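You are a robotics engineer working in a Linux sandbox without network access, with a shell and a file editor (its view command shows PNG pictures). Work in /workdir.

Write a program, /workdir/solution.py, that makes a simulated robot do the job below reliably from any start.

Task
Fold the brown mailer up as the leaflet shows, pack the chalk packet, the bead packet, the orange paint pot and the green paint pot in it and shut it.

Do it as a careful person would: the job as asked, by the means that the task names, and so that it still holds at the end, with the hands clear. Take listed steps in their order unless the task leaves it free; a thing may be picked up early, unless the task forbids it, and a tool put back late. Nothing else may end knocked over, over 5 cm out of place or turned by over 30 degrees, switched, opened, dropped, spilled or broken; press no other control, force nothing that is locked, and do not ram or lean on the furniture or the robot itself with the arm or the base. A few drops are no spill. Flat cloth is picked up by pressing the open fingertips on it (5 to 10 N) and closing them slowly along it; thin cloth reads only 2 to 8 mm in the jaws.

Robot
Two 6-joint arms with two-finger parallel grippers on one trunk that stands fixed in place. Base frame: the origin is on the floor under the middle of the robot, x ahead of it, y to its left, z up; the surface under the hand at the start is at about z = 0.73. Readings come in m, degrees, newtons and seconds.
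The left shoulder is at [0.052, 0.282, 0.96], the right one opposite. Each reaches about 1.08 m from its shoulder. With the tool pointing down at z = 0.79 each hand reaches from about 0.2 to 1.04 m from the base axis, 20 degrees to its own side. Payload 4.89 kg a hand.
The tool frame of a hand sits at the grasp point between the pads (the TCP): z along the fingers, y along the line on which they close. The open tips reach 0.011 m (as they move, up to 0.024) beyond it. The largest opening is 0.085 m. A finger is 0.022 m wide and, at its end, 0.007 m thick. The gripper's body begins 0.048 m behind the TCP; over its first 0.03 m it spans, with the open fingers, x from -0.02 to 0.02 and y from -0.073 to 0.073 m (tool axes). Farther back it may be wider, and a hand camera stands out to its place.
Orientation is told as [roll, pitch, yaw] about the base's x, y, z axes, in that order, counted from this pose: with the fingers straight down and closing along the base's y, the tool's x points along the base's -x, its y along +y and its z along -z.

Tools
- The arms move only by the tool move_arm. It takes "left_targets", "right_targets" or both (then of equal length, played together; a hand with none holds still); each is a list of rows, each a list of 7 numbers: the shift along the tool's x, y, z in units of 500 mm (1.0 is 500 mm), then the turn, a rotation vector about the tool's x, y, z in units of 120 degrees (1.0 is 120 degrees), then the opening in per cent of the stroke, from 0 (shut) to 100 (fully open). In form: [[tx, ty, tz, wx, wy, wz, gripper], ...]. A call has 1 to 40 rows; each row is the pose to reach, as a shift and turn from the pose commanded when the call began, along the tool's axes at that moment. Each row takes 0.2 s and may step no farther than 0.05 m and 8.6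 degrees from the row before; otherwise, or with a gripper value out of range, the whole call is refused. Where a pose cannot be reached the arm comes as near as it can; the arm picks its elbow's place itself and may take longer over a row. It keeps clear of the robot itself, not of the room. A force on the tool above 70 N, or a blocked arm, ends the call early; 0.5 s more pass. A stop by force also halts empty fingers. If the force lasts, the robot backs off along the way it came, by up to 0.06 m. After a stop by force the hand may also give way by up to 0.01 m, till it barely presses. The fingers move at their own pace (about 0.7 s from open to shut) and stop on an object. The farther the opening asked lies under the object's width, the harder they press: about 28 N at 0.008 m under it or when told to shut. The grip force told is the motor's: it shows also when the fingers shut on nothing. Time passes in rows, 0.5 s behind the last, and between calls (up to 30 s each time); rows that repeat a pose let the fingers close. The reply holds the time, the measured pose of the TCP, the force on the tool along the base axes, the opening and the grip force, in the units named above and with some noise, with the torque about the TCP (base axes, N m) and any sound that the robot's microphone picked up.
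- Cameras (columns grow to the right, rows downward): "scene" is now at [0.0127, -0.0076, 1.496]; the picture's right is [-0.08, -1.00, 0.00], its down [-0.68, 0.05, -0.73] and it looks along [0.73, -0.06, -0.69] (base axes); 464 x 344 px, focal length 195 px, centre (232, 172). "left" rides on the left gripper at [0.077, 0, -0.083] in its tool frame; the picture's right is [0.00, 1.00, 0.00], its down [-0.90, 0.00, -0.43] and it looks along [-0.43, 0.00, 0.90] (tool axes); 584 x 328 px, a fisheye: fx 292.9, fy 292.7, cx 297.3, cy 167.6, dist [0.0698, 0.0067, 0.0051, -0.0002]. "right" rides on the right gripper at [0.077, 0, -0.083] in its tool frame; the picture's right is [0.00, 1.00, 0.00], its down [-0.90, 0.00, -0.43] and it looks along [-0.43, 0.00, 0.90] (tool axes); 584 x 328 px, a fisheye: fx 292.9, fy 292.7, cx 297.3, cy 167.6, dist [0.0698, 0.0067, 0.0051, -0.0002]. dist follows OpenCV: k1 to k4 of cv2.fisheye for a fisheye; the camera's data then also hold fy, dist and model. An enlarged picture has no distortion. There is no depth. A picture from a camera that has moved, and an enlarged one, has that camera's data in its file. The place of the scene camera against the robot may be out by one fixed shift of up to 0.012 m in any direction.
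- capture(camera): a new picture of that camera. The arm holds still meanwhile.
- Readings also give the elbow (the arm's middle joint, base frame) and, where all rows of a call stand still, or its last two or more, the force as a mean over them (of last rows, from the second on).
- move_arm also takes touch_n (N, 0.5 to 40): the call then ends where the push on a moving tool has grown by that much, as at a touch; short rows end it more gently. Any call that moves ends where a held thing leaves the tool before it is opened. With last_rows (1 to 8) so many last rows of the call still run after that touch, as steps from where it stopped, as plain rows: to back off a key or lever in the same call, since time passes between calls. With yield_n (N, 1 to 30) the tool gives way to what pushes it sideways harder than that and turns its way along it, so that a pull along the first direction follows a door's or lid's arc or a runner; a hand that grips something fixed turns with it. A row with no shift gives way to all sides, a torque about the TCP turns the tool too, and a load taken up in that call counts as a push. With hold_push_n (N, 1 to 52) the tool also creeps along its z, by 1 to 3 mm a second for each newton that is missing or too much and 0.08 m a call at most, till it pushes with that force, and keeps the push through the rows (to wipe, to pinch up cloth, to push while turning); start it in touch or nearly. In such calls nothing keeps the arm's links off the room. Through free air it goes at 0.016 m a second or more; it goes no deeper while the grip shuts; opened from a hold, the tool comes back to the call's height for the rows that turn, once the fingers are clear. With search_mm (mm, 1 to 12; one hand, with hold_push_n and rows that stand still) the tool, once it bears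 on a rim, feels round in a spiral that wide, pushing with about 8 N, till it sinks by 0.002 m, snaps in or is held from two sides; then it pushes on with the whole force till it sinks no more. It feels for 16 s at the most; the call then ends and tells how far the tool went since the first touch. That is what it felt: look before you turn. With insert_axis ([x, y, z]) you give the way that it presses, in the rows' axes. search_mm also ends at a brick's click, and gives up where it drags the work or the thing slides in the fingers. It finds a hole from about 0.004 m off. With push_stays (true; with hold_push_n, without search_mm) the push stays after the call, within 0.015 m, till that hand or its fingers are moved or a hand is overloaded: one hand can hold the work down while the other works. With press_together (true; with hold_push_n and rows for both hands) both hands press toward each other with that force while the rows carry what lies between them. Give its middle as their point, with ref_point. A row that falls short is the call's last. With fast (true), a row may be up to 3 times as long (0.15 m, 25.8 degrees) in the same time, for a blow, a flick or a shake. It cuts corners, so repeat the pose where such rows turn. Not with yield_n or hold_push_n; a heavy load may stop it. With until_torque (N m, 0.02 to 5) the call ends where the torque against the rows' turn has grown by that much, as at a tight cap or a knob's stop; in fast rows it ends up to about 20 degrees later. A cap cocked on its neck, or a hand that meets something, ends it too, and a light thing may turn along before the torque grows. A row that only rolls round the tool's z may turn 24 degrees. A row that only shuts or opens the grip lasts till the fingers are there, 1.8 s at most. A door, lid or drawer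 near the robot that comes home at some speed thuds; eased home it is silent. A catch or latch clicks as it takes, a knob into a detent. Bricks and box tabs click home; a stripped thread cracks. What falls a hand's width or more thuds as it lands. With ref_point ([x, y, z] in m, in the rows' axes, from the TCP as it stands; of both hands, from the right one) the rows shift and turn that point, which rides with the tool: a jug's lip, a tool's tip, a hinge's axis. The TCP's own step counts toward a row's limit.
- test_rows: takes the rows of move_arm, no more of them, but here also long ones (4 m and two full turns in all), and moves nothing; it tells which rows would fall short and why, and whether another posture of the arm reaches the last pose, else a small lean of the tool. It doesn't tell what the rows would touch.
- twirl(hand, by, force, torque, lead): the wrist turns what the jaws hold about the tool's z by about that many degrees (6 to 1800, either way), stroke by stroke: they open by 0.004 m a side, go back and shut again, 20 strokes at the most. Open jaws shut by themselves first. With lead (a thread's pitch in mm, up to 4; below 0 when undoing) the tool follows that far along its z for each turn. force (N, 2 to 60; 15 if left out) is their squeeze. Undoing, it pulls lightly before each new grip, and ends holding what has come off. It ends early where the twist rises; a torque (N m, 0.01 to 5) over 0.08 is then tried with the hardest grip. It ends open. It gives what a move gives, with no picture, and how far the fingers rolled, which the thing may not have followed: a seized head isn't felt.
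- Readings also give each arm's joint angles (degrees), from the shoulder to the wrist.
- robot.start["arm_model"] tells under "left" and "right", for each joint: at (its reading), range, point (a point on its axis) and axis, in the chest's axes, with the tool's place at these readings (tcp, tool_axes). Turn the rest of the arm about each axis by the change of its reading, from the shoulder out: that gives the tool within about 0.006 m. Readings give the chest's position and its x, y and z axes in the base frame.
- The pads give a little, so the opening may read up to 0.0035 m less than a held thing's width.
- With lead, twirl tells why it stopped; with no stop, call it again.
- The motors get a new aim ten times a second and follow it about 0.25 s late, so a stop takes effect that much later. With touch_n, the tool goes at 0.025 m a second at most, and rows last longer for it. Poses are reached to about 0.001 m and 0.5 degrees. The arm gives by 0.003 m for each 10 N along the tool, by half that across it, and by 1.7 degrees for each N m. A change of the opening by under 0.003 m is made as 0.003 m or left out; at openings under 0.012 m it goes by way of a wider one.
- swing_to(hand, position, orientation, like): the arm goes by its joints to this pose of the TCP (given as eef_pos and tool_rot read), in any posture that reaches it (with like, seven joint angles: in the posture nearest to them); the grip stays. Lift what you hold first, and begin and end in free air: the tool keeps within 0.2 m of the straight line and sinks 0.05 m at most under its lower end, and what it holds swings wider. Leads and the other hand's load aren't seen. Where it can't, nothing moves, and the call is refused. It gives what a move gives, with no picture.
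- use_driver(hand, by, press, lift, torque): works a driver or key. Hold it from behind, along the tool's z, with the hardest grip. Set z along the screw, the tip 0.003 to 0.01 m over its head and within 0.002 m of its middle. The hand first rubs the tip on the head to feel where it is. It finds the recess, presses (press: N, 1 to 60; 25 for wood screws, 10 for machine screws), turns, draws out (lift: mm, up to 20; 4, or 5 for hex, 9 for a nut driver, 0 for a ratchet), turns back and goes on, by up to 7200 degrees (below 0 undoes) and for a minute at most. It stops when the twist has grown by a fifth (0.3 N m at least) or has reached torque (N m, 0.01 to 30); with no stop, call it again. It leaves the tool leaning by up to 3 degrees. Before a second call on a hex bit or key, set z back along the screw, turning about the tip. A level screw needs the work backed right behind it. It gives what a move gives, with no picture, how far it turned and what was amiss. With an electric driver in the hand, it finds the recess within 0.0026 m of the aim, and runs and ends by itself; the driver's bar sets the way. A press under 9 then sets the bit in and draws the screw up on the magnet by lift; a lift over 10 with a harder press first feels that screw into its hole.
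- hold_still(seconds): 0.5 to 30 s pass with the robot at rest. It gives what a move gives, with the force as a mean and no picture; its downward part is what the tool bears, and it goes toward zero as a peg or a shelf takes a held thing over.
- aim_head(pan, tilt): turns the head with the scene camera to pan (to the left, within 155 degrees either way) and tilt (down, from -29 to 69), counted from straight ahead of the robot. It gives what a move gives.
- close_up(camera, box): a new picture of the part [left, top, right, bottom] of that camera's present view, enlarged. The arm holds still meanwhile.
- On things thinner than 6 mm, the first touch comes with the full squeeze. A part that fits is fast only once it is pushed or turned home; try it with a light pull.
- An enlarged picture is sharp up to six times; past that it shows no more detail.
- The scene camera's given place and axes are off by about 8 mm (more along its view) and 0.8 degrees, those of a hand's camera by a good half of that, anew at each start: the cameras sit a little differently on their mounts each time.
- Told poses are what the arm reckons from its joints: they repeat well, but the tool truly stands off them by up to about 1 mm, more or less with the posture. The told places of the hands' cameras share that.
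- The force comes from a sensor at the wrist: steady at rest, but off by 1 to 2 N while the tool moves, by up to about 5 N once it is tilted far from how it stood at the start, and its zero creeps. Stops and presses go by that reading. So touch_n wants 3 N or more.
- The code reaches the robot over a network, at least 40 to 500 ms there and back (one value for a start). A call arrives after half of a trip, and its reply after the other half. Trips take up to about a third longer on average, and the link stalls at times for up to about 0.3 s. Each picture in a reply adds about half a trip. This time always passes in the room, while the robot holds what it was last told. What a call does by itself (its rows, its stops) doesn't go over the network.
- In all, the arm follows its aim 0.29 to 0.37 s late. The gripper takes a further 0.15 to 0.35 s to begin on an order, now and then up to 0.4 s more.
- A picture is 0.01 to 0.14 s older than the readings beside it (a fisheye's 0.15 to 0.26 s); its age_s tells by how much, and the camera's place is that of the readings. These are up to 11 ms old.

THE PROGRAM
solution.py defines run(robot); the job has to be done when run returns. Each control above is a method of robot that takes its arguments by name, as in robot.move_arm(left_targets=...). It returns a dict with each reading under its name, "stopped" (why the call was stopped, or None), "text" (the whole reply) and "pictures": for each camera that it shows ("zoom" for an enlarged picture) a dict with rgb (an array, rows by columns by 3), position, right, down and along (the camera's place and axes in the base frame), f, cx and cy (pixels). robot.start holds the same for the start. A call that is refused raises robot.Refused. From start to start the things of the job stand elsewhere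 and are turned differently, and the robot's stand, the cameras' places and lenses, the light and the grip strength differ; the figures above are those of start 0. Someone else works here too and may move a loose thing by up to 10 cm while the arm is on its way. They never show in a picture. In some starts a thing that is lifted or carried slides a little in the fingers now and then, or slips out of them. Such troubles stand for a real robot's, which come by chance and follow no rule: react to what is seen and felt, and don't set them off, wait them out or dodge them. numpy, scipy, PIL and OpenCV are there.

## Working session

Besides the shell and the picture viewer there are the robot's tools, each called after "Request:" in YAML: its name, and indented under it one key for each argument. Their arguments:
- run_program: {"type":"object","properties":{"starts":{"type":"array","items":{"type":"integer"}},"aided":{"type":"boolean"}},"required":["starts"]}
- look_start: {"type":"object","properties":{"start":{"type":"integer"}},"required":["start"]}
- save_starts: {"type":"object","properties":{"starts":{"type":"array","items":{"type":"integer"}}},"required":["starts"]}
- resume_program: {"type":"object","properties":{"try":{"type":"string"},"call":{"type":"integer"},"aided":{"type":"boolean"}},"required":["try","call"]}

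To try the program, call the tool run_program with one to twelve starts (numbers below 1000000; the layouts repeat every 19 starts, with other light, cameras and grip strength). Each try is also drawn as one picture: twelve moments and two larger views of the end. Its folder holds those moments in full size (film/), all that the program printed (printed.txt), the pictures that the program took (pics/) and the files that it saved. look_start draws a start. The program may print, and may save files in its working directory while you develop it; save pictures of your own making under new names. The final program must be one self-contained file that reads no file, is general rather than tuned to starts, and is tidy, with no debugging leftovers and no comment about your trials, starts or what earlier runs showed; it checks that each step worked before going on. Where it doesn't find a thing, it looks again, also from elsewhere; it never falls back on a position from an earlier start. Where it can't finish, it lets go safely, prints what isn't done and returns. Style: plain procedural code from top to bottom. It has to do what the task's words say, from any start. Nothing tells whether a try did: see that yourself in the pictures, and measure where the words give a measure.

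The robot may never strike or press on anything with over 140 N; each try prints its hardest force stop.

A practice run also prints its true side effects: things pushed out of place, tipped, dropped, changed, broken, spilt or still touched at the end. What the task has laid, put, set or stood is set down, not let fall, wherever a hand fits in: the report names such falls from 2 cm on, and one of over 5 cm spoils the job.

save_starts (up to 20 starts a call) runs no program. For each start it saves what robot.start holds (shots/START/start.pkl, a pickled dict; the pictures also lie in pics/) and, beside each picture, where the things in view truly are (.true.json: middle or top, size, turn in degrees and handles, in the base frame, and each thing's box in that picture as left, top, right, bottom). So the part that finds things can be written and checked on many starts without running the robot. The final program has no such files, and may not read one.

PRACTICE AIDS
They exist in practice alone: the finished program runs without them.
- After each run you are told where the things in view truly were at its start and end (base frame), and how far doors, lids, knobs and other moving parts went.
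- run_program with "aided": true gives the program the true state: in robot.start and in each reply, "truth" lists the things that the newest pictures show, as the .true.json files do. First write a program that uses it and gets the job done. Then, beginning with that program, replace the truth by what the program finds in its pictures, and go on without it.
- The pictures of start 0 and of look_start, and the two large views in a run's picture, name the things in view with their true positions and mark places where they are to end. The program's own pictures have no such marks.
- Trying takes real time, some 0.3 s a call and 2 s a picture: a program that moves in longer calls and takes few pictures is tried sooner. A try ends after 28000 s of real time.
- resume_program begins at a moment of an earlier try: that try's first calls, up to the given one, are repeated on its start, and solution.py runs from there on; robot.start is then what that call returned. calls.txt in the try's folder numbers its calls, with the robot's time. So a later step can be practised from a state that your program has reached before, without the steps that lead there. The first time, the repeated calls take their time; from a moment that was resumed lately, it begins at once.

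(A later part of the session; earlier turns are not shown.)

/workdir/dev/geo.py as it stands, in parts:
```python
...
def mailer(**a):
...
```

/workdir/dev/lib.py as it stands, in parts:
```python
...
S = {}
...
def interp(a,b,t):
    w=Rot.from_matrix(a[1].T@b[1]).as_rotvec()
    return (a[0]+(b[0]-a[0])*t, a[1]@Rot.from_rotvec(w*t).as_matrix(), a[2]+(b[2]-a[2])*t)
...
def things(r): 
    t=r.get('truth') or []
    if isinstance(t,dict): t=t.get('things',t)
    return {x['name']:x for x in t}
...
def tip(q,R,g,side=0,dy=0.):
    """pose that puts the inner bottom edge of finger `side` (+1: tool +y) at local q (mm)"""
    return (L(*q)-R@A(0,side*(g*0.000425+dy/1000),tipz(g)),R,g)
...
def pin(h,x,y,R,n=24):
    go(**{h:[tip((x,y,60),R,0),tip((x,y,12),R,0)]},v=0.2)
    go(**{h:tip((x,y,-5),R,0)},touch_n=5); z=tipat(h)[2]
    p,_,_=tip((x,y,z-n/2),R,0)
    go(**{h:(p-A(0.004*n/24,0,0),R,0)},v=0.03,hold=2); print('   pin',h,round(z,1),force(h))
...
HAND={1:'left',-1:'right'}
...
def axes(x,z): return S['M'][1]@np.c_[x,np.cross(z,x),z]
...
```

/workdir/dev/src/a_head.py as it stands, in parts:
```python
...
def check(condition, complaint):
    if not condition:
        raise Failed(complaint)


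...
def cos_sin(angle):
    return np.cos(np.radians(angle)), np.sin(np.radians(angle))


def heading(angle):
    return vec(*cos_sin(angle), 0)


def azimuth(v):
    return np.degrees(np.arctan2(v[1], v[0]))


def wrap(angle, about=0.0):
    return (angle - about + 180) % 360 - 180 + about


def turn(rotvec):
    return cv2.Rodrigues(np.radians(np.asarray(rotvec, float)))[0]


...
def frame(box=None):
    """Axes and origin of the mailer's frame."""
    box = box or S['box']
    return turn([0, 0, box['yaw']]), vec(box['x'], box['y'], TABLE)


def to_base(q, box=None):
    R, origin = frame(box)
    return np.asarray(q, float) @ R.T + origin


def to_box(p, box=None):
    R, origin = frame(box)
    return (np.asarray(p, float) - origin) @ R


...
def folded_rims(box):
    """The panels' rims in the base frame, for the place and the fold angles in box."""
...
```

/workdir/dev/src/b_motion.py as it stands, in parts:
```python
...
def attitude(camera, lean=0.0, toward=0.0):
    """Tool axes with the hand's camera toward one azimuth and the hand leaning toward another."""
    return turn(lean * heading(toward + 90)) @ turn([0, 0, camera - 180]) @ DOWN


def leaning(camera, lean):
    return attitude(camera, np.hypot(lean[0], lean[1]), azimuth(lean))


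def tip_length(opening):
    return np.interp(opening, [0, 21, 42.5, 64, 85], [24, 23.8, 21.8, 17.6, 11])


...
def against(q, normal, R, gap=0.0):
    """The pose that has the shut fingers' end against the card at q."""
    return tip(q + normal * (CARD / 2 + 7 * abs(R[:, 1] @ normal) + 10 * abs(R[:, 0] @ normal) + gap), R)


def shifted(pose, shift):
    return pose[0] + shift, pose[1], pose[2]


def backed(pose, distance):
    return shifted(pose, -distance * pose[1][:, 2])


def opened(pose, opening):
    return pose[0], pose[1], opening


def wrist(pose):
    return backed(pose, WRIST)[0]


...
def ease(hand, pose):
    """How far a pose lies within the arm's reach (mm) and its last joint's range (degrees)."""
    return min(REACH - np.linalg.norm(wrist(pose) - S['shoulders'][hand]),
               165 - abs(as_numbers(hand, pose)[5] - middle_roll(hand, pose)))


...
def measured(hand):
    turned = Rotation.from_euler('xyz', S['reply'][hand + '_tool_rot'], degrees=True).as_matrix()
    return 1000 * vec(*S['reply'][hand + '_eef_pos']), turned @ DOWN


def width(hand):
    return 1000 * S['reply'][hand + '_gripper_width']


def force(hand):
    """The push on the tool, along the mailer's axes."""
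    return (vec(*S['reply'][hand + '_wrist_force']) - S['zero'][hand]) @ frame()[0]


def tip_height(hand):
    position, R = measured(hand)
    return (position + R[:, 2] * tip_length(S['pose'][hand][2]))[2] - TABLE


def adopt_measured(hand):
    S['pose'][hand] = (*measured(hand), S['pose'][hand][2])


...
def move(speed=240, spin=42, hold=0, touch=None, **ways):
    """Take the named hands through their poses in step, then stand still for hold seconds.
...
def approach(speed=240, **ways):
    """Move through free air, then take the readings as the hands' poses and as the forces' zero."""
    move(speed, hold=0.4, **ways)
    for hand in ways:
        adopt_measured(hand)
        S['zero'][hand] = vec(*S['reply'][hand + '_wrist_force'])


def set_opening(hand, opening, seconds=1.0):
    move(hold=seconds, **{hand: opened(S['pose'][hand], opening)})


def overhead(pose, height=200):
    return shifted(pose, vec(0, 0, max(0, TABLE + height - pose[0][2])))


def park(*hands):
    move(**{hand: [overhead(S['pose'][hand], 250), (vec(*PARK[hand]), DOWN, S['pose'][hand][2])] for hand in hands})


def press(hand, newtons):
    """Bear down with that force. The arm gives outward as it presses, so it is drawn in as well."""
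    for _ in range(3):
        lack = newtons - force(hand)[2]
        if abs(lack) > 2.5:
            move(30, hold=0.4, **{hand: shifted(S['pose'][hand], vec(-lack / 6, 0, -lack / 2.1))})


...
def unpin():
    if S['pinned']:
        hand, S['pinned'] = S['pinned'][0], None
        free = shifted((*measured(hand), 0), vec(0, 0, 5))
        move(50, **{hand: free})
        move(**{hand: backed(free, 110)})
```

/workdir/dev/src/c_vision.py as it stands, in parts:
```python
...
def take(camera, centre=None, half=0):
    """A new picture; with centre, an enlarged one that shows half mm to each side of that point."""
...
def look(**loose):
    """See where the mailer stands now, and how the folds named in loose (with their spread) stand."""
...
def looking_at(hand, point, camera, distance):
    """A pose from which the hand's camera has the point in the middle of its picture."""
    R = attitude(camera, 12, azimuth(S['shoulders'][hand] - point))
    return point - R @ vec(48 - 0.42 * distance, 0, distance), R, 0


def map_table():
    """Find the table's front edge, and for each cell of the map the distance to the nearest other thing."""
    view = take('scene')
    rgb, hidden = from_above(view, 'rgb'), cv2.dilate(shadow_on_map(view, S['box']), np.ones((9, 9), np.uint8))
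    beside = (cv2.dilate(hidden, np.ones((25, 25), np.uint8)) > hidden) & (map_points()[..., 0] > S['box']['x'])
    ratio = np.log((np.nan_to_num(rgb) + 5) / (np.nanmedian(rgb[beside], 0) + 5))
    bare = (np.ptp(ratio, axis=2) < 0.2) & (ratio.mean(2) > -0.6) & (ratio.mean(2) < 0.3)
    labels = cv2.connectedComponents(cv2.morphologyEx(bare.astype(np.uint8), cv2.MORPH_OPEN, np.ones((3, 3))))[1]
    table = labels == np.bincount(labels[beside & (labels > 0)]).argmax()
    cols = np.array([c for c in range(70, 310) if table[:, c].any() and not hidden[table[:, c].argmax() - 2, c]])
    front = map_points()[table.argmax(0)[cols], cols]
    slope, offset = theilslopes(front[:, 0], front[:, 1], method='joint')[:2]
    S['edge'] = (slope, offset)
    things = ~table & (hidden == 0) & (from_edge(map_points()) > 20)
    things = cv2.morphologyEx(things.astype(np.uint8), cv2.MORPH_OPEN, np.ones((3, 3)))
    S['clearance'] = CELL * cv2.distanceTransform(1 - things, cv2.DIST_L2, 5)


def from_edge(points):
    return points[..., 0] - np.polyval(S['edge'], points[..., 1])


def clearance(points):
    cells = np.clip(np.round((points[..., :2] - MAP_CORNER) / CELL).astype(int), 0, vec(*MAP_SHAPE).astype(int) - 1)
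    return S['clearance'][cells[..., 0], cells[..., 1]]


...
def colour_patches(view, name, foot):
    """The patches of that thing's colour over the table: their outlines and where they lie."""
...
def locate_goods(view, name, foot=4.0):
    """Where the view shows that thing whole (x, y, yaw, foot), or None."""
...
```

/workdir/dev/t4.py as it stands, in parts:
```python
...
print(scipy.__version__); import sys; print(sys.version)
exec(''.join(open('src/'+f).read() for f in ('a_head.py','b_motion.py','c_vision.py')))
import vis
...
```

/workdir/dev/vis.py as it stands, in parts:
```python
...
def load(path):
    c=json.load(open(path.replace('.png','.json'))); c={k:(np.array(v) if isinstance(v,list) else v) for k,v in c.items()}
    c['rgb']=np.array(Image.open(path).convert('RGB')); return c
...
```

View /tmp/lay.png

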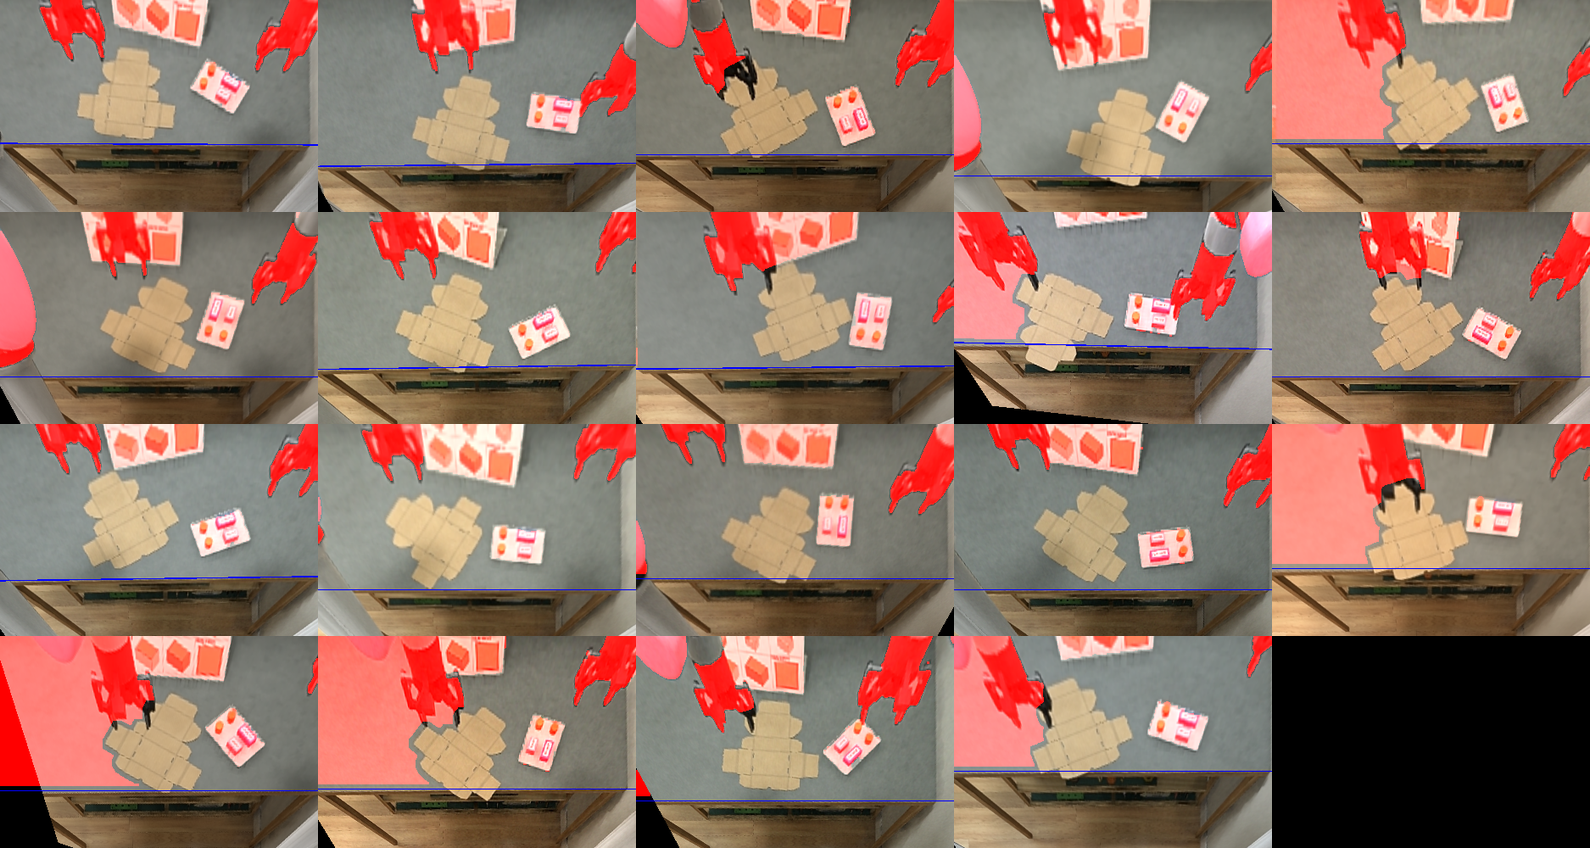

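```bash
cd /workdir/dev/src; python - <<'E'
s=open('c_vision.py').read()
s=s.replace("table = labels == np.bincount(labels[beside & (labels > 0)]).argmax()","table = np.isin(labels, np.flatnonzero(np.bincount(labels[beside & (labels > 0)]) > 50))")
s=s.replace("things = ~table & (hidden == 0)","things = ~bare & (hidden == 0)")
open('c_vision.py','w').write(s)
E
cat > d_plan.py <<'E'

# ---------------------------------------------------------------- the hands' poses at the mailer

def at_edge(edge, out, camera, depth, height):
    """The open hand with one finger's pad depth inside the edge of a flat flap that points to out."""
    R = attitude(camera, 3, out)
    return tip(vec(*edge, height) - depth * heading(out), R, 85, np.sign(R[:, 1] @ heading(out)))


def holding_front(y, camera, opening=0, box=None):
    return tip((-59, y, 38), attitude(camera), opening, box=box)


def on_wall(end, angle, gap=0):
    """A finger on the outer face of the front (end -1) or back (1) wall, folded by angle."""
    c, s = cos_sin(angle)
    R, y = (attitude(0, 40, 0), 0) if end > 0 else (attitude(90, 25, 180), 35)
    return against(vec(end * 58.5, y, CARD / 2) + 51 * vec(end * c, 0, s), vec(end * s, 0, -c), R, gap)


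def on_ear(side, end, angle, gap=0):
    """A finger on the outer face of an ear of the front (end -1) or back (1) wall."""
    c, s = cos_sin(angle)
    mirror, normal = vec(1, side, 1), vec(end * c, s, 0)
    if end > 0:
        camera = np.interp(angle, [0, 60, 135], [80, 90, 130])
        radius, lean = 42, 38 * heading(camera)
    else:
        camera = np.interp(angle, [0, 154], [290, 186])
        radius, lean = 35, vec(-10, 28, 0) + 15 * normal
    return against(mirror * (vec(end * 59, 87, 12) + radius * vec(-end * s, c, 0)), mirror * normal,
                   leaning(side * camera, mirror * lean), gap)


def forking(side, y, z, lean, opening, x=0, tilt=0):
    """The open hand astride a side wall, with its inner finger's end at x, y, z."""
    return tip((x, side * y, z), leaning(180, (-tilt, side * lean)), opening, -side)


def clasping(side, opening, z=22):
    return tip((-24, side * 88, z), attitude(180, 18, 180), opening)


def on_wall_top(side, z):
    return tip((20, side * 95, z), attitude(180, 43, -88 * side))


def lid_axes(angle):
    """Along the lid from its hinge, and the normal of its inner face."""
    c, s = cos_sin(angle)
    return vec(-s, 0, c), vec(-c, 0, -s)


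def holding_tuck(lid, tuck, opening=0):
    along = lid_axes(lid + tuck)[0]
    R = np.column_stack([(0, 1, 0), np.cross(-along, (0, 1, 0)), -along])
    return tip(LID_HINGE + LID * lid_axes(lid)[0] + 32 * along, R, opening)


def holding_wing(side, lid, wing, opening=0):
    along, inward = lid_axes(lid)
    c, s = cos_sin(wing)
    out = vec(0, side * c, 0) + s * inward
    c, s = cos_sin(24)
    x, z = c * out - s * along, -c * along - s * out
    return tip(LID_HINGE + 74 * along + (0, side * 80, 0) + 37 * out, np.column_stack([x, np.cross(z, x), z]), opening)


def on_lid(lid, gap=0):
    along, inward = lid_axes(lid)
    return against(LID_HINGE + 58 * along + (0, 10, 0), -inward, attitude(180, 20, 90), gap)


def on_tuck(lid, tuck, radius, gap=0):
    along, inward = lid_axes(lid + tuck)
    return against(LID_HINGE + LID * lid_axes(lid)[0] + radius * along, -inward, attitude(270, 55, 180), gap)


def floor_pin(side):
    return (0, 15 * side), attitude(90 * side, 25, 90 * side)


# ---------------------------------------------------------------- where to work

def needs(stage):
    """What a stage needs: the mailer's yaw, each hand's farthest poses, the points that must lie on
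    the table and, besides the mailer itself, those that must be clear of other things."""
    if stage == 'walls':
        return 90, dict(left=[tip((25, 35, 0), attitude(0, 40, 0)), at_edge((297.5, 0), 0, 90, -9, 80),
                              tip((240, 0, 42), attitude(0, 50, 0)), on_wall(1, 178)],
                        right=[on_wall(-1, 175), tip((-10, 0, 0), attitude(180, 15, 180))]), \
            [(-60, 105), (297, 40)], [(-130, 90), (-130, -90), (-130, 0), (320, 0)]
    if stage == 'lid':
        return 0, dict(left=[tip((124, 0, 270), attitude(90)), backed(holding_wing(1, -26, 0), 50), on_lid(46)],
                       right=[backed(holding_wing(-1, -26, 0), 50), tip((31, 0, 110), attitude(180, 12, 180))]), \
            [(-85, 90), (-85, -90)], [(80, -190), (0, -150), (80, 190), (220, 0)]
    side = SIDE[stage]
    poses = {stage: [at_edge((0, side * 226), 90 * side, 180, 0, 0), forking(side, 53, 48, 10, 41), clasping(side, 9),
                     forking(side, 58, 99, 50, 55)],
             OTHER[stage]: [tip((*floor_pin(-side)[0], 0), floor_pin(-side)[1]), on_wall_top(side, 70)]}
    for s, hand in HAND.items() if stage == 'right' else ():
        poses[hand] += [on_ear(s, end, angle, gap) for end in (1, -1) for angle, gap in ((0, 50), (154, 0))]
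        poses[hand].append(tip((*floor_pin(s)[0], 0), floor_pin(s)[1]))
    return 0, poses, [(-68, 90), (-68, -90), (-30, side * 240)], [(0, side * 252), (220, 0)]


def outline(extra=()):
    """Points of the mailer's outline, and extra ones, in its own frame."""
    points = np.concatenate(folded_rims({**S['box'], 'x': 0, 'y': 0, 'yaw': 0}))[::3, 0] * (1, 1, 0)
    return np.vstack([points, *[(x, y, 0) for x, y in extra]])


def fitness(stage, places, yaw):
    """For each place (x, y), the least of the stage's margins in mm."""
    _, poses, borne, extra = needs(stage)
    R, origins = turn([0, 0, yaw]), np.column_stack([places, np.full(len(places), TABLE)])
    margins = [REACH - np.linalg.norm(origins + R @ to_box(wrist(pose)) - S['shoulders'][hand], axis=1)
               for hand in poses for pose in poses[hand]]
    margins += [from_edge(origins + R @ vec(*q, 0)) for q in borne]
    margins.append(clearance(origins[:, None] + outline(extra) @ R.T).min(1))
    return np.minimum(np.min(margins, 0), 35)


def best_place(stage):
    box = S['box']
    places = np.mgrid[450:950:10, -150:450:10].reshape(2, -1).T
    best = (-np.inf,)
    for turned in (0, -6, 6, -12, 12):
        yaw = wrap(needs(stage)[0] + turned, box['yaw'])
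        margins = fitness(stage, places, yaw)
        merit = margins - 0.3 * abs(turned) - 0.02 * np.linalg.norm(places - (box['x'], box['y']), axis=1)
        x, y = places[merit.argmax()]
        best = max(best, (merit.max(), margins[merit.argmax()], x, y, yaw))
    return vec(*best[2:]), best[1]


def route(goal):
    """Places (x, y, yaw) on a way to the goal that keeps the mailer off the other things."""
    here, points = vec(*[S['box'][key] for key in ('x', 'y', 'yaw')]), outline()
    best = (np.inf, None)
    for dx, dy, share in np.mgrid[-60:61:30, -30:151:30, 0:1.1:0.5].reshape(3, -1).T:
        via = here + (dx, dy, share * (goal[2] - here[2]))
        way = np.vstack([np.linspace(here, via, 7)[1:], np.linspace(via, goal, 7)[1:]])
        margins = [min(clearance(vec(x, y, 0) + points @ turn([0, 0, yaw]).T).min(), from_edge(vec(x, y)) - 30)
                   for x, y, yaw in way]
        cost = (np.maximum(30 - vec(*margins), 0) ** 2).sum() + np.hypot(dx, dy) + np.hypot(*(goal - via)[:2])
        if cost < best[0]:
            best = (cost, way)
    return [dict(x=x, y=y, yaw=yaw) for x, y, yaw in best[1]]


def close_on_flap(hand, q, camera):
    """Shut the open hand slowly on a raised flap, which so comes upright over its crease at q."""
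    R = attitude(camera)
    move(15, hold=0.8, **{hand: [tip((*q, 44), R, opening) for opening in (85, 68, 51, 34, 17)] +
                          [tip((*q, 38), R, opening) for opening in (8.5, 0)]})
    check(1.5 < width(hand) < 6, 'the flap is not in the fingers')


def grip_front(hand, y, camera):
    upright = S['box']['front'] > 70
    ready = tip((-59, y, 38), attitude(camera), 44) if upright else tip((-78, y, 32), attitude(camera), 85)
    approach(**{hand: [overhead(S['pose'][hand], 250), overhead(ready, 250), overhead(ready, 130)]})
    move(120, **{hand: ready})
    if upright:
        set_opening(hand, 0, 1.2)
        check(1.5 < width(hand) < 6, 'the front wall is not in the fingers')
    else:
        close_on_flap(hand, (-59, y), camera)
    S['holder'] = (hand, y, camera)


def release_front():
    (hand, _, _), S['holder'] = S['holder'], None
    upright = S['box']['front'] > 70
    free = opened(S['pose'][hand], 44) if upright else opened(shifted(S['pose'][hand], frame()[0] @ (-16, 0, 0)), 68)
    move(50, hold=0.8, **{hand: [opened(S['pose'][hand], 8.5), free]})
    move(**{hand: overhead(free, 130)})
    park(hand)
    if not upright:
        S['box']['x'], S['box']['y'] = to_base((20, 0, 0))[:2]


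def make_room(stage):
    """Carry the mailer by its front wall to where both hands can do the stage's work."""
    for _ in range(4):
        goal, best = best_place(stage)
        margin = fitness(stage, [(S['box']['x'], S['box']['y'])], S['box']['yaw'])[0]
        if not S['holder'] and abs(wrap(S['box']['yaw'] - needs(stage)[0])) < 16 and margin >= min(best - 6, 12):
            return
        if S['box']['front'] < 70:
            goal[:2] -= 20 * heading(goal[2])[:2]
        way = route(goal)
        grips = {(hand, y, camera): min(ease(hand, holding_front(y, camera, 0, box)) for box in [S['box'], *way])
                 for hand in SIDE for y in (-35, 35) for camera in (90, -90)}
        if S['holder'] and grips[S['holder']] < 5:
            release_front()
            look()
            continue
        if not S['holder']:
            unpin()
            park('left', 'right')
            grip_front(*max(grips, key=grips.get))
        hand, y, camera = S['holder']
        poses = [holding_front(y, camera, 0, box) for box in way]
        move(90, 28, hold=0.4, **{hand: [shifted(pose, vec(0, 0, 2)) for pose in [S['pose'][hand], *poses]] + poses[-1:]})
        S['box'].update(way[-1])
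        release_front()
        look()
    check(False, 'the mailer could not be brought to a place to work on it')

E
cat > e_steps.py <<'E'

# ---------------------------------------------------------------- folding

def look_unmoved(**loose):
    check(look(**loose) < 30, 'the mailer has been moved')


def scoop(hand, edge, out, radius, camera, pinning, probe=(-9, 0)):
    """Catch the edge of a flat flap with a finger's pad, swing the flap up and grip it.

    The other hand holds the floor down. probe says where the finger feels for the table's level,
    and how high the surface is there.
    """
    def at(depth, height):
        return at_edge(edge, out, camera, depth, height)

    approach(**{hand: [overhead(S['pose'][hand], 250), overhead(at(probe[0], 0), 250), at(probe[0], 130)]})
    look_unmoved()
    approach(**{hand: [at(probe[0], 90), at(probe[0], probe[1] + 9)]})
    check(move(touch=4, **{hand: at(probe[0], probe[1] - 5)}), 'no table under the finger')
    level = tip_height(hand) - probe[1]
    check(abs(level) < 2.2, 'the finger is not on the table')
    move(100, **{hand: [at(probe[0], probe[1] + 8), at(-9, probe[1] + 8), at(-9, level + 1)]})
    pin(OTHER[hand], *pinning, 24)
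    depth = 4.0
    move(15, hold=0.4, **{hand: [at(-9, level - 0.3), at(depth, level - 0.3)]})
    for _ in range(3):
        lack = 8.5 - force(hand) @ heading(out)
        if abs(lack) > 1.3:
            depth += np.clip(lack / 2.2, -3, 3)
            move(15, hold=0.4, **{hand: at(depth, level - 0.3)})
    check(force(hand) @ heading(out) > 5, 'the edge of the flap was not caught')
    move(15, hold=0.4, **{hand: [at(depth, level + 4), at(depth - 5, level + 3), at(depth - 5, level - 0.5),
                                 at(depth + 0.5, level - 0.5)]})
    move(50, hold=0.2, **{hand: [at(depth + 0.5 + radius * (1 - c), level - 0.3 + (radius - 2) * s)
                                 for c, s in map(cos_sin, np.linspace(0, 49, 11))]})
    close_on_flap(hand, vec(*edge) - (radius + 1) * heading(out)[:2], camera)


def raise_front():
    def merit(choice):
        hand, side = choice
        lifting = at_edge((-124.3, -35 * side), 180, -90 * side, -9, 0)
        pinning = tip((10, -5 * side, 0), attitude(90 * side, 30, 90 * side))
        apart = SIDE[hand] * (wrist(lifting) - wrist(pinning))[1]
        return min(ease(hand, lifting), ease(OTHER[hand], pinning), apart, 30)

    hand, side = max([('right', 1), ('left', -1), ('left', 1), ('right', -1)], key=merit)
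    scoop(hand, (-124.3, -35 * side), 180, 64.5, -90 * side,
          ((10, -5 * side), attitude(90 * side, 30, 90 * side)), probe=(75, CARD))
    S['holder'], S['box']['front'], S['loose']['front'] = (hand, -35 * side, -90 * side), 50, 6
    unpin()
    park(OTHER[hand])


def fold_front():
    """The card springs back, so the wall is folded far past upright."""
    make_room('walls')
    pin('left', (25, 35), attitude(0, 40, 0), 18)
    start = on_wall(-1, 38, 22)
    approach(right=[overhead(start, 200), backed(start, 90), start])
    move(70, hold=2, right=[on_wall(-1, angle) for angle in np.linspace(38, 172, 14)])
    check(force('right')[2] > 3, 'the front wall was not under the finger')
    move(90, right=[on_wall(-1, angle) for angle in np.linspace(172, 70, 10)] + [backed(on_wall(-1, 70, 10), 100)])
    S['box'].update({'front': 90, 'left front ear': -35, 'right front ear': -35})
    S['loose'].update({'front': 3, 'left front ear': 8, 'right front ear': 8})
    unpin()


def raise_back():
    """Swing the back wall up by the tuck flap, far enough for a finger to get under it."""
    def holding(angle):
        c, s = cos_sin(angle)
        return tip((59 + 174.5 * c, 0, 38 + 174.5 * s), attitude(90))

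    make_room('walls')
    scoop('left', (297.5, 0), 0, 60.5, 90, ((-10, 0), attitude(180, 15, 180)))
    move(100, hold=1, left=[holding(angle) for angle in range(10, 106, 5)])
    check(width('left') > 1.5, 'the tuck flap slipped out of the fingers')
    move(100, left=[holding(angle) for angle in range(95, 54, -10)])
    set_opening('left', 60, 0.6)
    move(150, left=shifted(S['pose']['left'], frame()[0] @ (20, 0, 60)))
    S['box'].update(back=40, lid=2, tuck=9)
    S['loose'].update(back=8, lid=8)


def fold_back():
    make_room('walls')
    pin('right', (-10, 0), attitude(180, 15, 180), 22)
    R = attitude(0, 50, 0)
    approach(left=[overhead(S['pose']['left'], 250), tip((290, 0, 240), attitude(90)),
                   tip((290, 0, 120), attitude(45, 25, 0)), tip((250, 0, 42), R)])
    move(200, left=tip((120, 0, 38), R))
    move(60, hold=0.4, left=[on_wall(1, angle) for angle in np.linspace(50, 125, 8)])
    check(np.linalg.norm(force('left')) > 2, 'the back wall was not under the finger')
    S['pinned'] = None
    move(80, right=[shifted((*measured('right'), 0), vec(0, 0, 8)), tip((-25, 0, 70), attitude(180, 25, 180)),
                    tip((-45, 0, 82), attitude(180, 40, 180))])
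    move(right=tip((-220, 0, 90), attitude(180, 40, 180)))
    move(50, hold=4, left=[on_wall(1, angle) for angle in np.linspace(125, 172, 6)])
    move(80, left=[on_wall(1, angle) for angle in np.linspace(172, 75, 10)] + [tip((200, 0, 50), R)])
    move(left=[tip((270, 0, 60), R), tip((300, 0, 230), attitude(45, 20, 0))])
    park('left', 'right')
    S['box'].update({'back': 90, 'lid': -23, 'tuck': 4, 'left back ear': -30, 'right back ear': -30})
    S['loose'].update({'back': 4, 'lid': 6, 'left back ear': 10, 'right back ear': 10})
    look()


def fold_ear(side, end):
    hand, name = HAND[side], f"{HAND[side]} {'back' if end > 0 else 'front'} ear"
    make_room('right')
    pin(OTHER[hand], *floor_pin(-side), 16)
    start = on_ear(side, end, 0, 45)
    approach(**{hand: [overhead(S['pose'][hand], 160), overhead(backed(start, 110), 160), backed(start, 110), start]})
    move(60, hold=4, **{hand: [on_ear(side, end, angle) for angle in np.linspace(0, 150, 11)]})
    move(100, **{hand: [on_ear(side, end, angle) for angle in np.linspace(150, 75, 6)] +
                 [on_ear(side, end, 75, 15), backed(on_ear(side, end, 75, 15), 110)]})
    S['box'][name], S['loose'][name] = 85, 6


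def raise_side(side):
    """Swing a side wall up by its inner flap, so that it stays half raised."""
    def holding(angle):
        c, s = cos_sin(angle)
        return tip((0, side * (90.5 + 69 * c), 38 + 66 * s), attitude(180))

    hand = HAND[side]
    make_room(hand)
    if S['pinned'] and S['pinned'][0] == hand:
        unpin()
    scoop(hand, (0, side * 226), 90 * side, 64.5, 180, floor_pin(-side))
    move(60, hold=0.8, **{hand: [holding(angle) for angle in np.linspace(10, 88, 9)]})
    check(width(hand) > 1.5, 'the side wall slipped out of the fingers')
    move(80, **{hand: [holding(angle) for angle in (80, 70, 60, 55)]})
    set_opening(hand, 51, 0.6)
    move(150, **{hand: shifted(S['pose'][hand], frame()[0] @ (0, side * 20, 60))})
    S['box'].update({hand + ' outer': 40, hand + ' top': 9, hand + ' inner': 21})


def roll_side(side):
    """Go astride the half raised wall and turn its inner flap over and down into the mailer."""
    hand = HAND[side]
    pin(OTHER[hand], *floor_pin(-side), 24)
    approach(**{hand: [overhead(S['pose'][hand], 170), forking(side, 235, 150, 25, 51), forking(side, 215, 75, 50, 55)]})
    way = [(185, 75, 50, 55), (150, 95, 50, 55), (115, 107, 50, 55), (85, 108, 50, 55), (58, 99, 50, 55),
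           (48, 72.5, 30, 52), (53, 48, 10, 41, -8, 6), (68, 32, 0, 25, -18, 13), (80, 23, 0, 15, -24, 18)]
    move(60, hold=0.4, **{hand: [forking(side, *step) for step in way]})
    move(40, hold=1.2, **{hand: clasping(side, 6)})
    S['box'].update({hand + ' outer': 90, hand + ' top': 80, hand + ' inner': 100,
                     hand + ' front ear': 90, hand + ' back ear': 90})
    for end in ('front', 'back'):
        S['loose'].pop(f'{hand} {end} ear', None)
    check(7.5 < width(hand) < 13, 'the side wall is not doubled over')


def latch_side(side):
    """One hand keeps the double wall together; the other presses on its top till both tabs click home."""
    hand, other = HAND[side], HAND[-side]
    if not 7.5 < width(hand) < 13:
        approach(**{hand: [overhead(S['pose'][hand], 250), overhead(clasping(side, 44, 100), 250), clasping(side, 44, 100)]})
        move(100, **{hand: clasping(side, 44)})
        set_opening(hand, 6, 1.2)
    unpin()
    approach(150, **{other: [shifted(on_wall_top(side, 115), frame()[0] @ (0, -105 * side, 0)),
                             on_wall_top(side, 90), on_wall_top(side, 78)]})
    clicks = S['clicks']
    for newtons in (30, 34, 38, 42):
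        press(other, newtons)
        for opening in (9.4, 6, 9.4):
            if S['clicks'] < clicks + 2:
                move(hold=1.6, **{hand: clasping(side, opening)})
        if S['clicks'] >= clicks + 2:
            break
    move(60, **{other: [on_wall_top(side, 90), shifted(on_wall_top(side, 115), frame()[0] @ (0, -125 * side, 0))]})
    set_opening(hand, 30)
    move(**{hand: backed(S['pose'][hand], 100)})
    park(hand, other)
    check(S['clicks'] >= clicks + 2, 'the tabs of the side wall did not click home')
    look()


# ---------------------------------------------------------------- packing

def find_goods(name):
    """Look for one of the goods with the scene camera, and then from above with the right hand's."""
    spots = [vec(np.polyval(S['edge'], y) + 210, y, TABLE) for y in (-230, 30, 280)]
    for camera, spot in [(camera, spot) for camera in ('scene', 'right') for spot in spots]:
        if camera == 'scene':
            view = take(camera, spot, 280)
        else:
            approach(right=looking_at('right', spot, azimuth(S['shoulders']['right'] - spot), 280))
            view = take(camera)
        place = locate_goods(view, name)
        if place is not None:
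            return place
    check(False, f'the {name} is not to be seen')


def gripping(name, foot, axes, opening):
    """The hand on a thing whose underside's middle is at foot and whose length lies along axes' x."""
    R = axes @ attitude(180, 12, 180)
    return foot + 9 * axes[:, 2] - R[:, 2] * tip_length(GOODS[name]['size'][0]), R, opening


def pick(name):
    across, length, _ = GOODS[name]['size']
    place = find_goods(name)
    for _ in range(4):
        outward = azimuth(place[:2] - S['shoulders']['right'][:2])
        yaw = outward + (wrap(2 * (place[2] - outward)) / 2 if length else 0)
        grip = gripping(name, vec(*place[:2], TABLE + place[3]), turn([0, 0, yaw]), across + 24)
        approach(right=[overhead(S['pose']['right'], 140), overhead(backed(grip, 100), 140), backed(grip, 100)])
        seen = locate_goods(take('right'), name)
        if seen is None:
            park('right')
            place = find_goods(name)
        else:
            moved, place = np.linalg.norm(seen[:2] - place[:2]), seen
            if moved < 15:
                break
    else:
        check(False, f'the {name} could not be seen from close by')
    yaw += wrap(2 * (place[2] - yaw)) / 2 if length else 0
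    grip = gripping(name, vec(*place[:2], TABLE + place[3]), turn([0, 0, yaw]), across + 24)
    move(150, right=[backed(grip, 80), backed(grip, 26)])
    check(not move(touch=8, right=grip), f'the fingers came down on something beside the {name}')
    set_opening('right', across - 8, 1.2)
    check(abs(width('right') - across) < 4, f'the {name} is not in the fingers')
    S['carried'] = S['pose']['right']


def in_mailer(name):
    """Whether the thing's colour shows inside the mailer, seen from above."""
    approach(right=[overhead(S['pose']['right'], 170), looking_at('right', to_base((0, 0, 0)), S['box']['yaw'] + 180, 190)])
    places = [to_box(point) for _, point in colour_patches(take('right'), name, CARD)]
    return any(-40 < x < 55 and abs(y) < 72 for x, y, _ in places)


def pack(name):
    across = GOODS[name]['size'][0]
    x, y = GOODS[name]['place']
    make_room('lid')
    pick(name)
    lifted = overhead(S['pose']['right'], 118)
    tilt = turn([18 * np.sign(y), 0, 0])
    foot = vec(x, y - np.sign(y) * across / 2, CARD) + tilt @ (0, np.sign(y) * across / 2, 0)

    def placing(opening=across - 8):
        return gripping(name, to_base(foot), frame()[0] @ tilt, opening)

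    beside = vec(*to_base((-20, -230, 0))[:2], lifted[0][2]), placing()[1], across - 8
    approach(180, right=[lifted, beside])
    look_unmoved()
    approach(180, right=[overhead(backed(placing(), 95), 118), backed(placing(), 95)])
    check(abs(width('right') - across) < 4, f'the {name} slipped out of the fingers')
    move(120, right=backed(placing(), 14))
    move(touch=4, right=backed(placing(), -1))
    set_opening('right', across + 6, 0.8)
    S['carried'] = None
    move(50, right=backed(S['pose']['right'], 20))
    move(150, right=backed(S['pose']['right'], 85))
    check(in_mailer(name), f'the {name} is not in the mailer')
    move(right=opened(overhead(beside, 170), across))


# ---------------------------------------------------------------- shutting

def crease_tuck():
    park('right')
    look()
    make_room('lid')
    approach(left=tip((124, 0, 275), attitude(90), 68))
    move(100, left=tip((124, 0, 205), attitude(90), 68))
    move(40, hold=1.2, left=[holding_tuck(-25, 25, 25), holding_tuck(-25, 25)])
    check(1.5 < width('left') < 6, 'the tuck flap is not in the fingers')
    move(60, 30, hold=3, left=[holding_tuck(-25 - (angle - 25) / 15, angle) for angle in np.linspace(25, 100, 10)])
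    move(60, 30, left=[holding_tuck(-20 - (angle - 55) / 4.5, angle) for angle in np.linspace(100, 55, 5)])
    set_opening('left', 34, 0.8)
    move(left=backed(S['pose']['left'], 80))
    S['box']['tuck'], S['loose']['tuck'] = 50, 6
    park('left')
    look()


def fold_wings():
    """Both hands fold the wings in and, holding them, lower the lid till they are within the side walls."""
    def both(lid, wing, opening=0):
        return {hand: holding_wing(side, lid, wing, opening) for side, hand in HAND.items()}

    lid = S['box']['lid'] + S['box']['back'] - 90
    approach(**{hand: [tip((0, side * 170, 290), attitude(90 * side), 42), backed(both(lid, 0, 42)[hand], 50)]
                for side, hand in HAND.items()})
    move(80, **both(lid, 0, 42))
    move(hold=1.2, **both(lid, 0))
    check(all(1.5 < width(hand) < 6 for hand in SIDE), 'the wings are not in the fingers')
    way = [(lid, 15), (lid, 30), (lid, 45), (0.8 * lid, 60), (0.6 * lid, 75), (0.5 * lid, 92), (0, 92), (10, 92),
           (20, 92), (28, 92), (37, 91), (46, 91)]
    move(50, 28, hold=0.4, **{hand: [both(*angles)[hand] for angles in way] for hand in SIDE})
    check(all(width(hand) > 1.5 for hand in SIDE), 'a wing slipped out of the fingers')
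    set_opening('left', 15, 0.8)
    free = backed(S['pose']['left'], 40)
    move(100, left=free)
    approach(200, left=[opened(shifted(free, frame()[0] @ (0, 70, 30)), 0), tip((30, 130, 170), attitude(180, 20, 90)),
                        on_lid(46, 40), on_lid(46, 6)])
    move(30, left=on_lid(46))
    set_opening('right', 15, 1.2)
    free = backed(S['pose']['right'], 40)
    move(100, right=free)
    move(150, right=opened(shifted(free, frame()[0] @ (-50, -30, 20)), 0))
    S['box'].update({'lid': 46, 'left wing': 88, 'right wing': 88})


def shut_lid():
    """The right hand bends the tuck flap in behind the front wall while the left one lowers the lid."""
    move(40, left=[on_lid(48), on_lid(51)])
    approach(150, right=[tip((-130, -70, 175), attitude(225, 55, 180)), on_tuck(50, 50, 45, 45), on_tuck(50, 50, 45, 10)])
    move(40, hold=0.4, right=[on_tuck(50, angle, 45) for angle in np.linspace(50, 124, 10)])
    for lid, tuck, radius in ((56, 124, 42), (62, 123, 37), (68, 120, 30), (74, 114, 22)):
        move(30, hold=0.4, left=on_lid(lid), right=on_tuck(lid, tuck, radius))
        check(force('left')[2] < 14, 'the tuck flap has caught on the front wall')
    move(80, right=on_tuck(74, 114, 22, 40))
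    for lid in range(80, 106, 4):
        move(30, hold=0.4, left=on_lid(lid))
        if force('left')[2] > 12:
            break
    move(100, left=on_lid(90, 80))
    park('left', 'right')
    S['box'].update(lid=90, tuck=90)
    look()


# ---------------------------------------------------------------- the job

def let_go():
    """Put down what is held, open the fingers and take both hands away."""
    for hand in SIDE:
        adopt_measured(hand)
    if S['carried'] and width('right') > 20:
        move(right=[overhead(S['pose']['right'], 130), overhead(S['carried'], 130), backed(S['carried'], 15)])
        move(touch=4, right=S['carried'])
    S['carried'] = S['holder'] = S['pinned'] = None
    for hand in SIDE:
        if width(hand) > 1.5:
            set_opening(hand, min(width(hand) + 25, 85))
    move(100, **{hand: backed(S['pose'][hand], 100) for hand in SIDE if tip_height(hand) < 250})
    park('left', 'right')


STEPS = [('find the blank', survey, ()),
         ('raise the front wall', raise_front, ()), ('fold the front wall', fold_front, ()),
         ('raise the back wall', raise_back, ()), ('fold the back wall', fold_back, ()),
         *[(f'fold the {HAND[side]} {name} ear in', fold_ear, (side, end))
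           for side in (-1, 1) for name, end in (('back', 1), ('front', -1))],
         *[(f'{verb} the {HAND[side]} side wall', step, (side,))
           for side in (-1, 1) for verb, step in (('raise', raise_side), ('turn over', roll_side), ('latch', latch_side))],
         *[('pack the ' + name, pack, (name,)) for name in GOODS],
         ('crease the tuck flap', crease_tuck, ()), ('fold the wings in', fold_wings, ()), ('shut the lid', shut_lid, ())]


def run(robot):
    S.update(robot=robot, reply=robot.start, clicks=0, pinned=None, holder=None, carried=None, mounts={},
             box=dict(x=750, y=150, yaw=0), loose={}, zero={hand: vec(0, 0, 0) for hand in SIDE})
    S['pose'] = {hand: (*measured(hand), width(hand)) for hand in SIDE}
    S['shoulders'] = {hand: 1000 * (vec(*robot.start['arm_model'][hand]['point'][0]) + robot.start['chest position'])
                      for hand in SIDE}
    work(0)


def work(first):
    for number, (name, step, arguments) in list(enumerate(STEPS))[first:]:
        for attempt in range(3):
            try:
                if attempt and step is not survey:
                    look()
                step(*arguments)
                break
            except Failed as failure:
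                print(f'{name}: {failure}')
                let_go()
        else:
            print('Not done:', ', '.join(name for name, _, _ in STEPS[number:]))
            return
    print('The mailer is folded, packed and shut.')
E
cd ..; python -c "
import pickle; s=pickle.load(open('../shots/17/start.pkl','rb')); print([k for k in s if not k.startswith(('left','right'))], s['chest position'], s['arm_model']['left']['point'][:2], s['arm_model']['right']['point'][0])"
```

```text
['stopped', 'text', 'time', 'chest position', 'chest axes', 'head pan, tilt', 'pictures', 'arm_model'] [-0.0001, -0.0, 0.96] [[0.06, 0.42, 0.0], [0.0387, 0.2837, 0.0]] [0.06, -0.42, 0.0]
```

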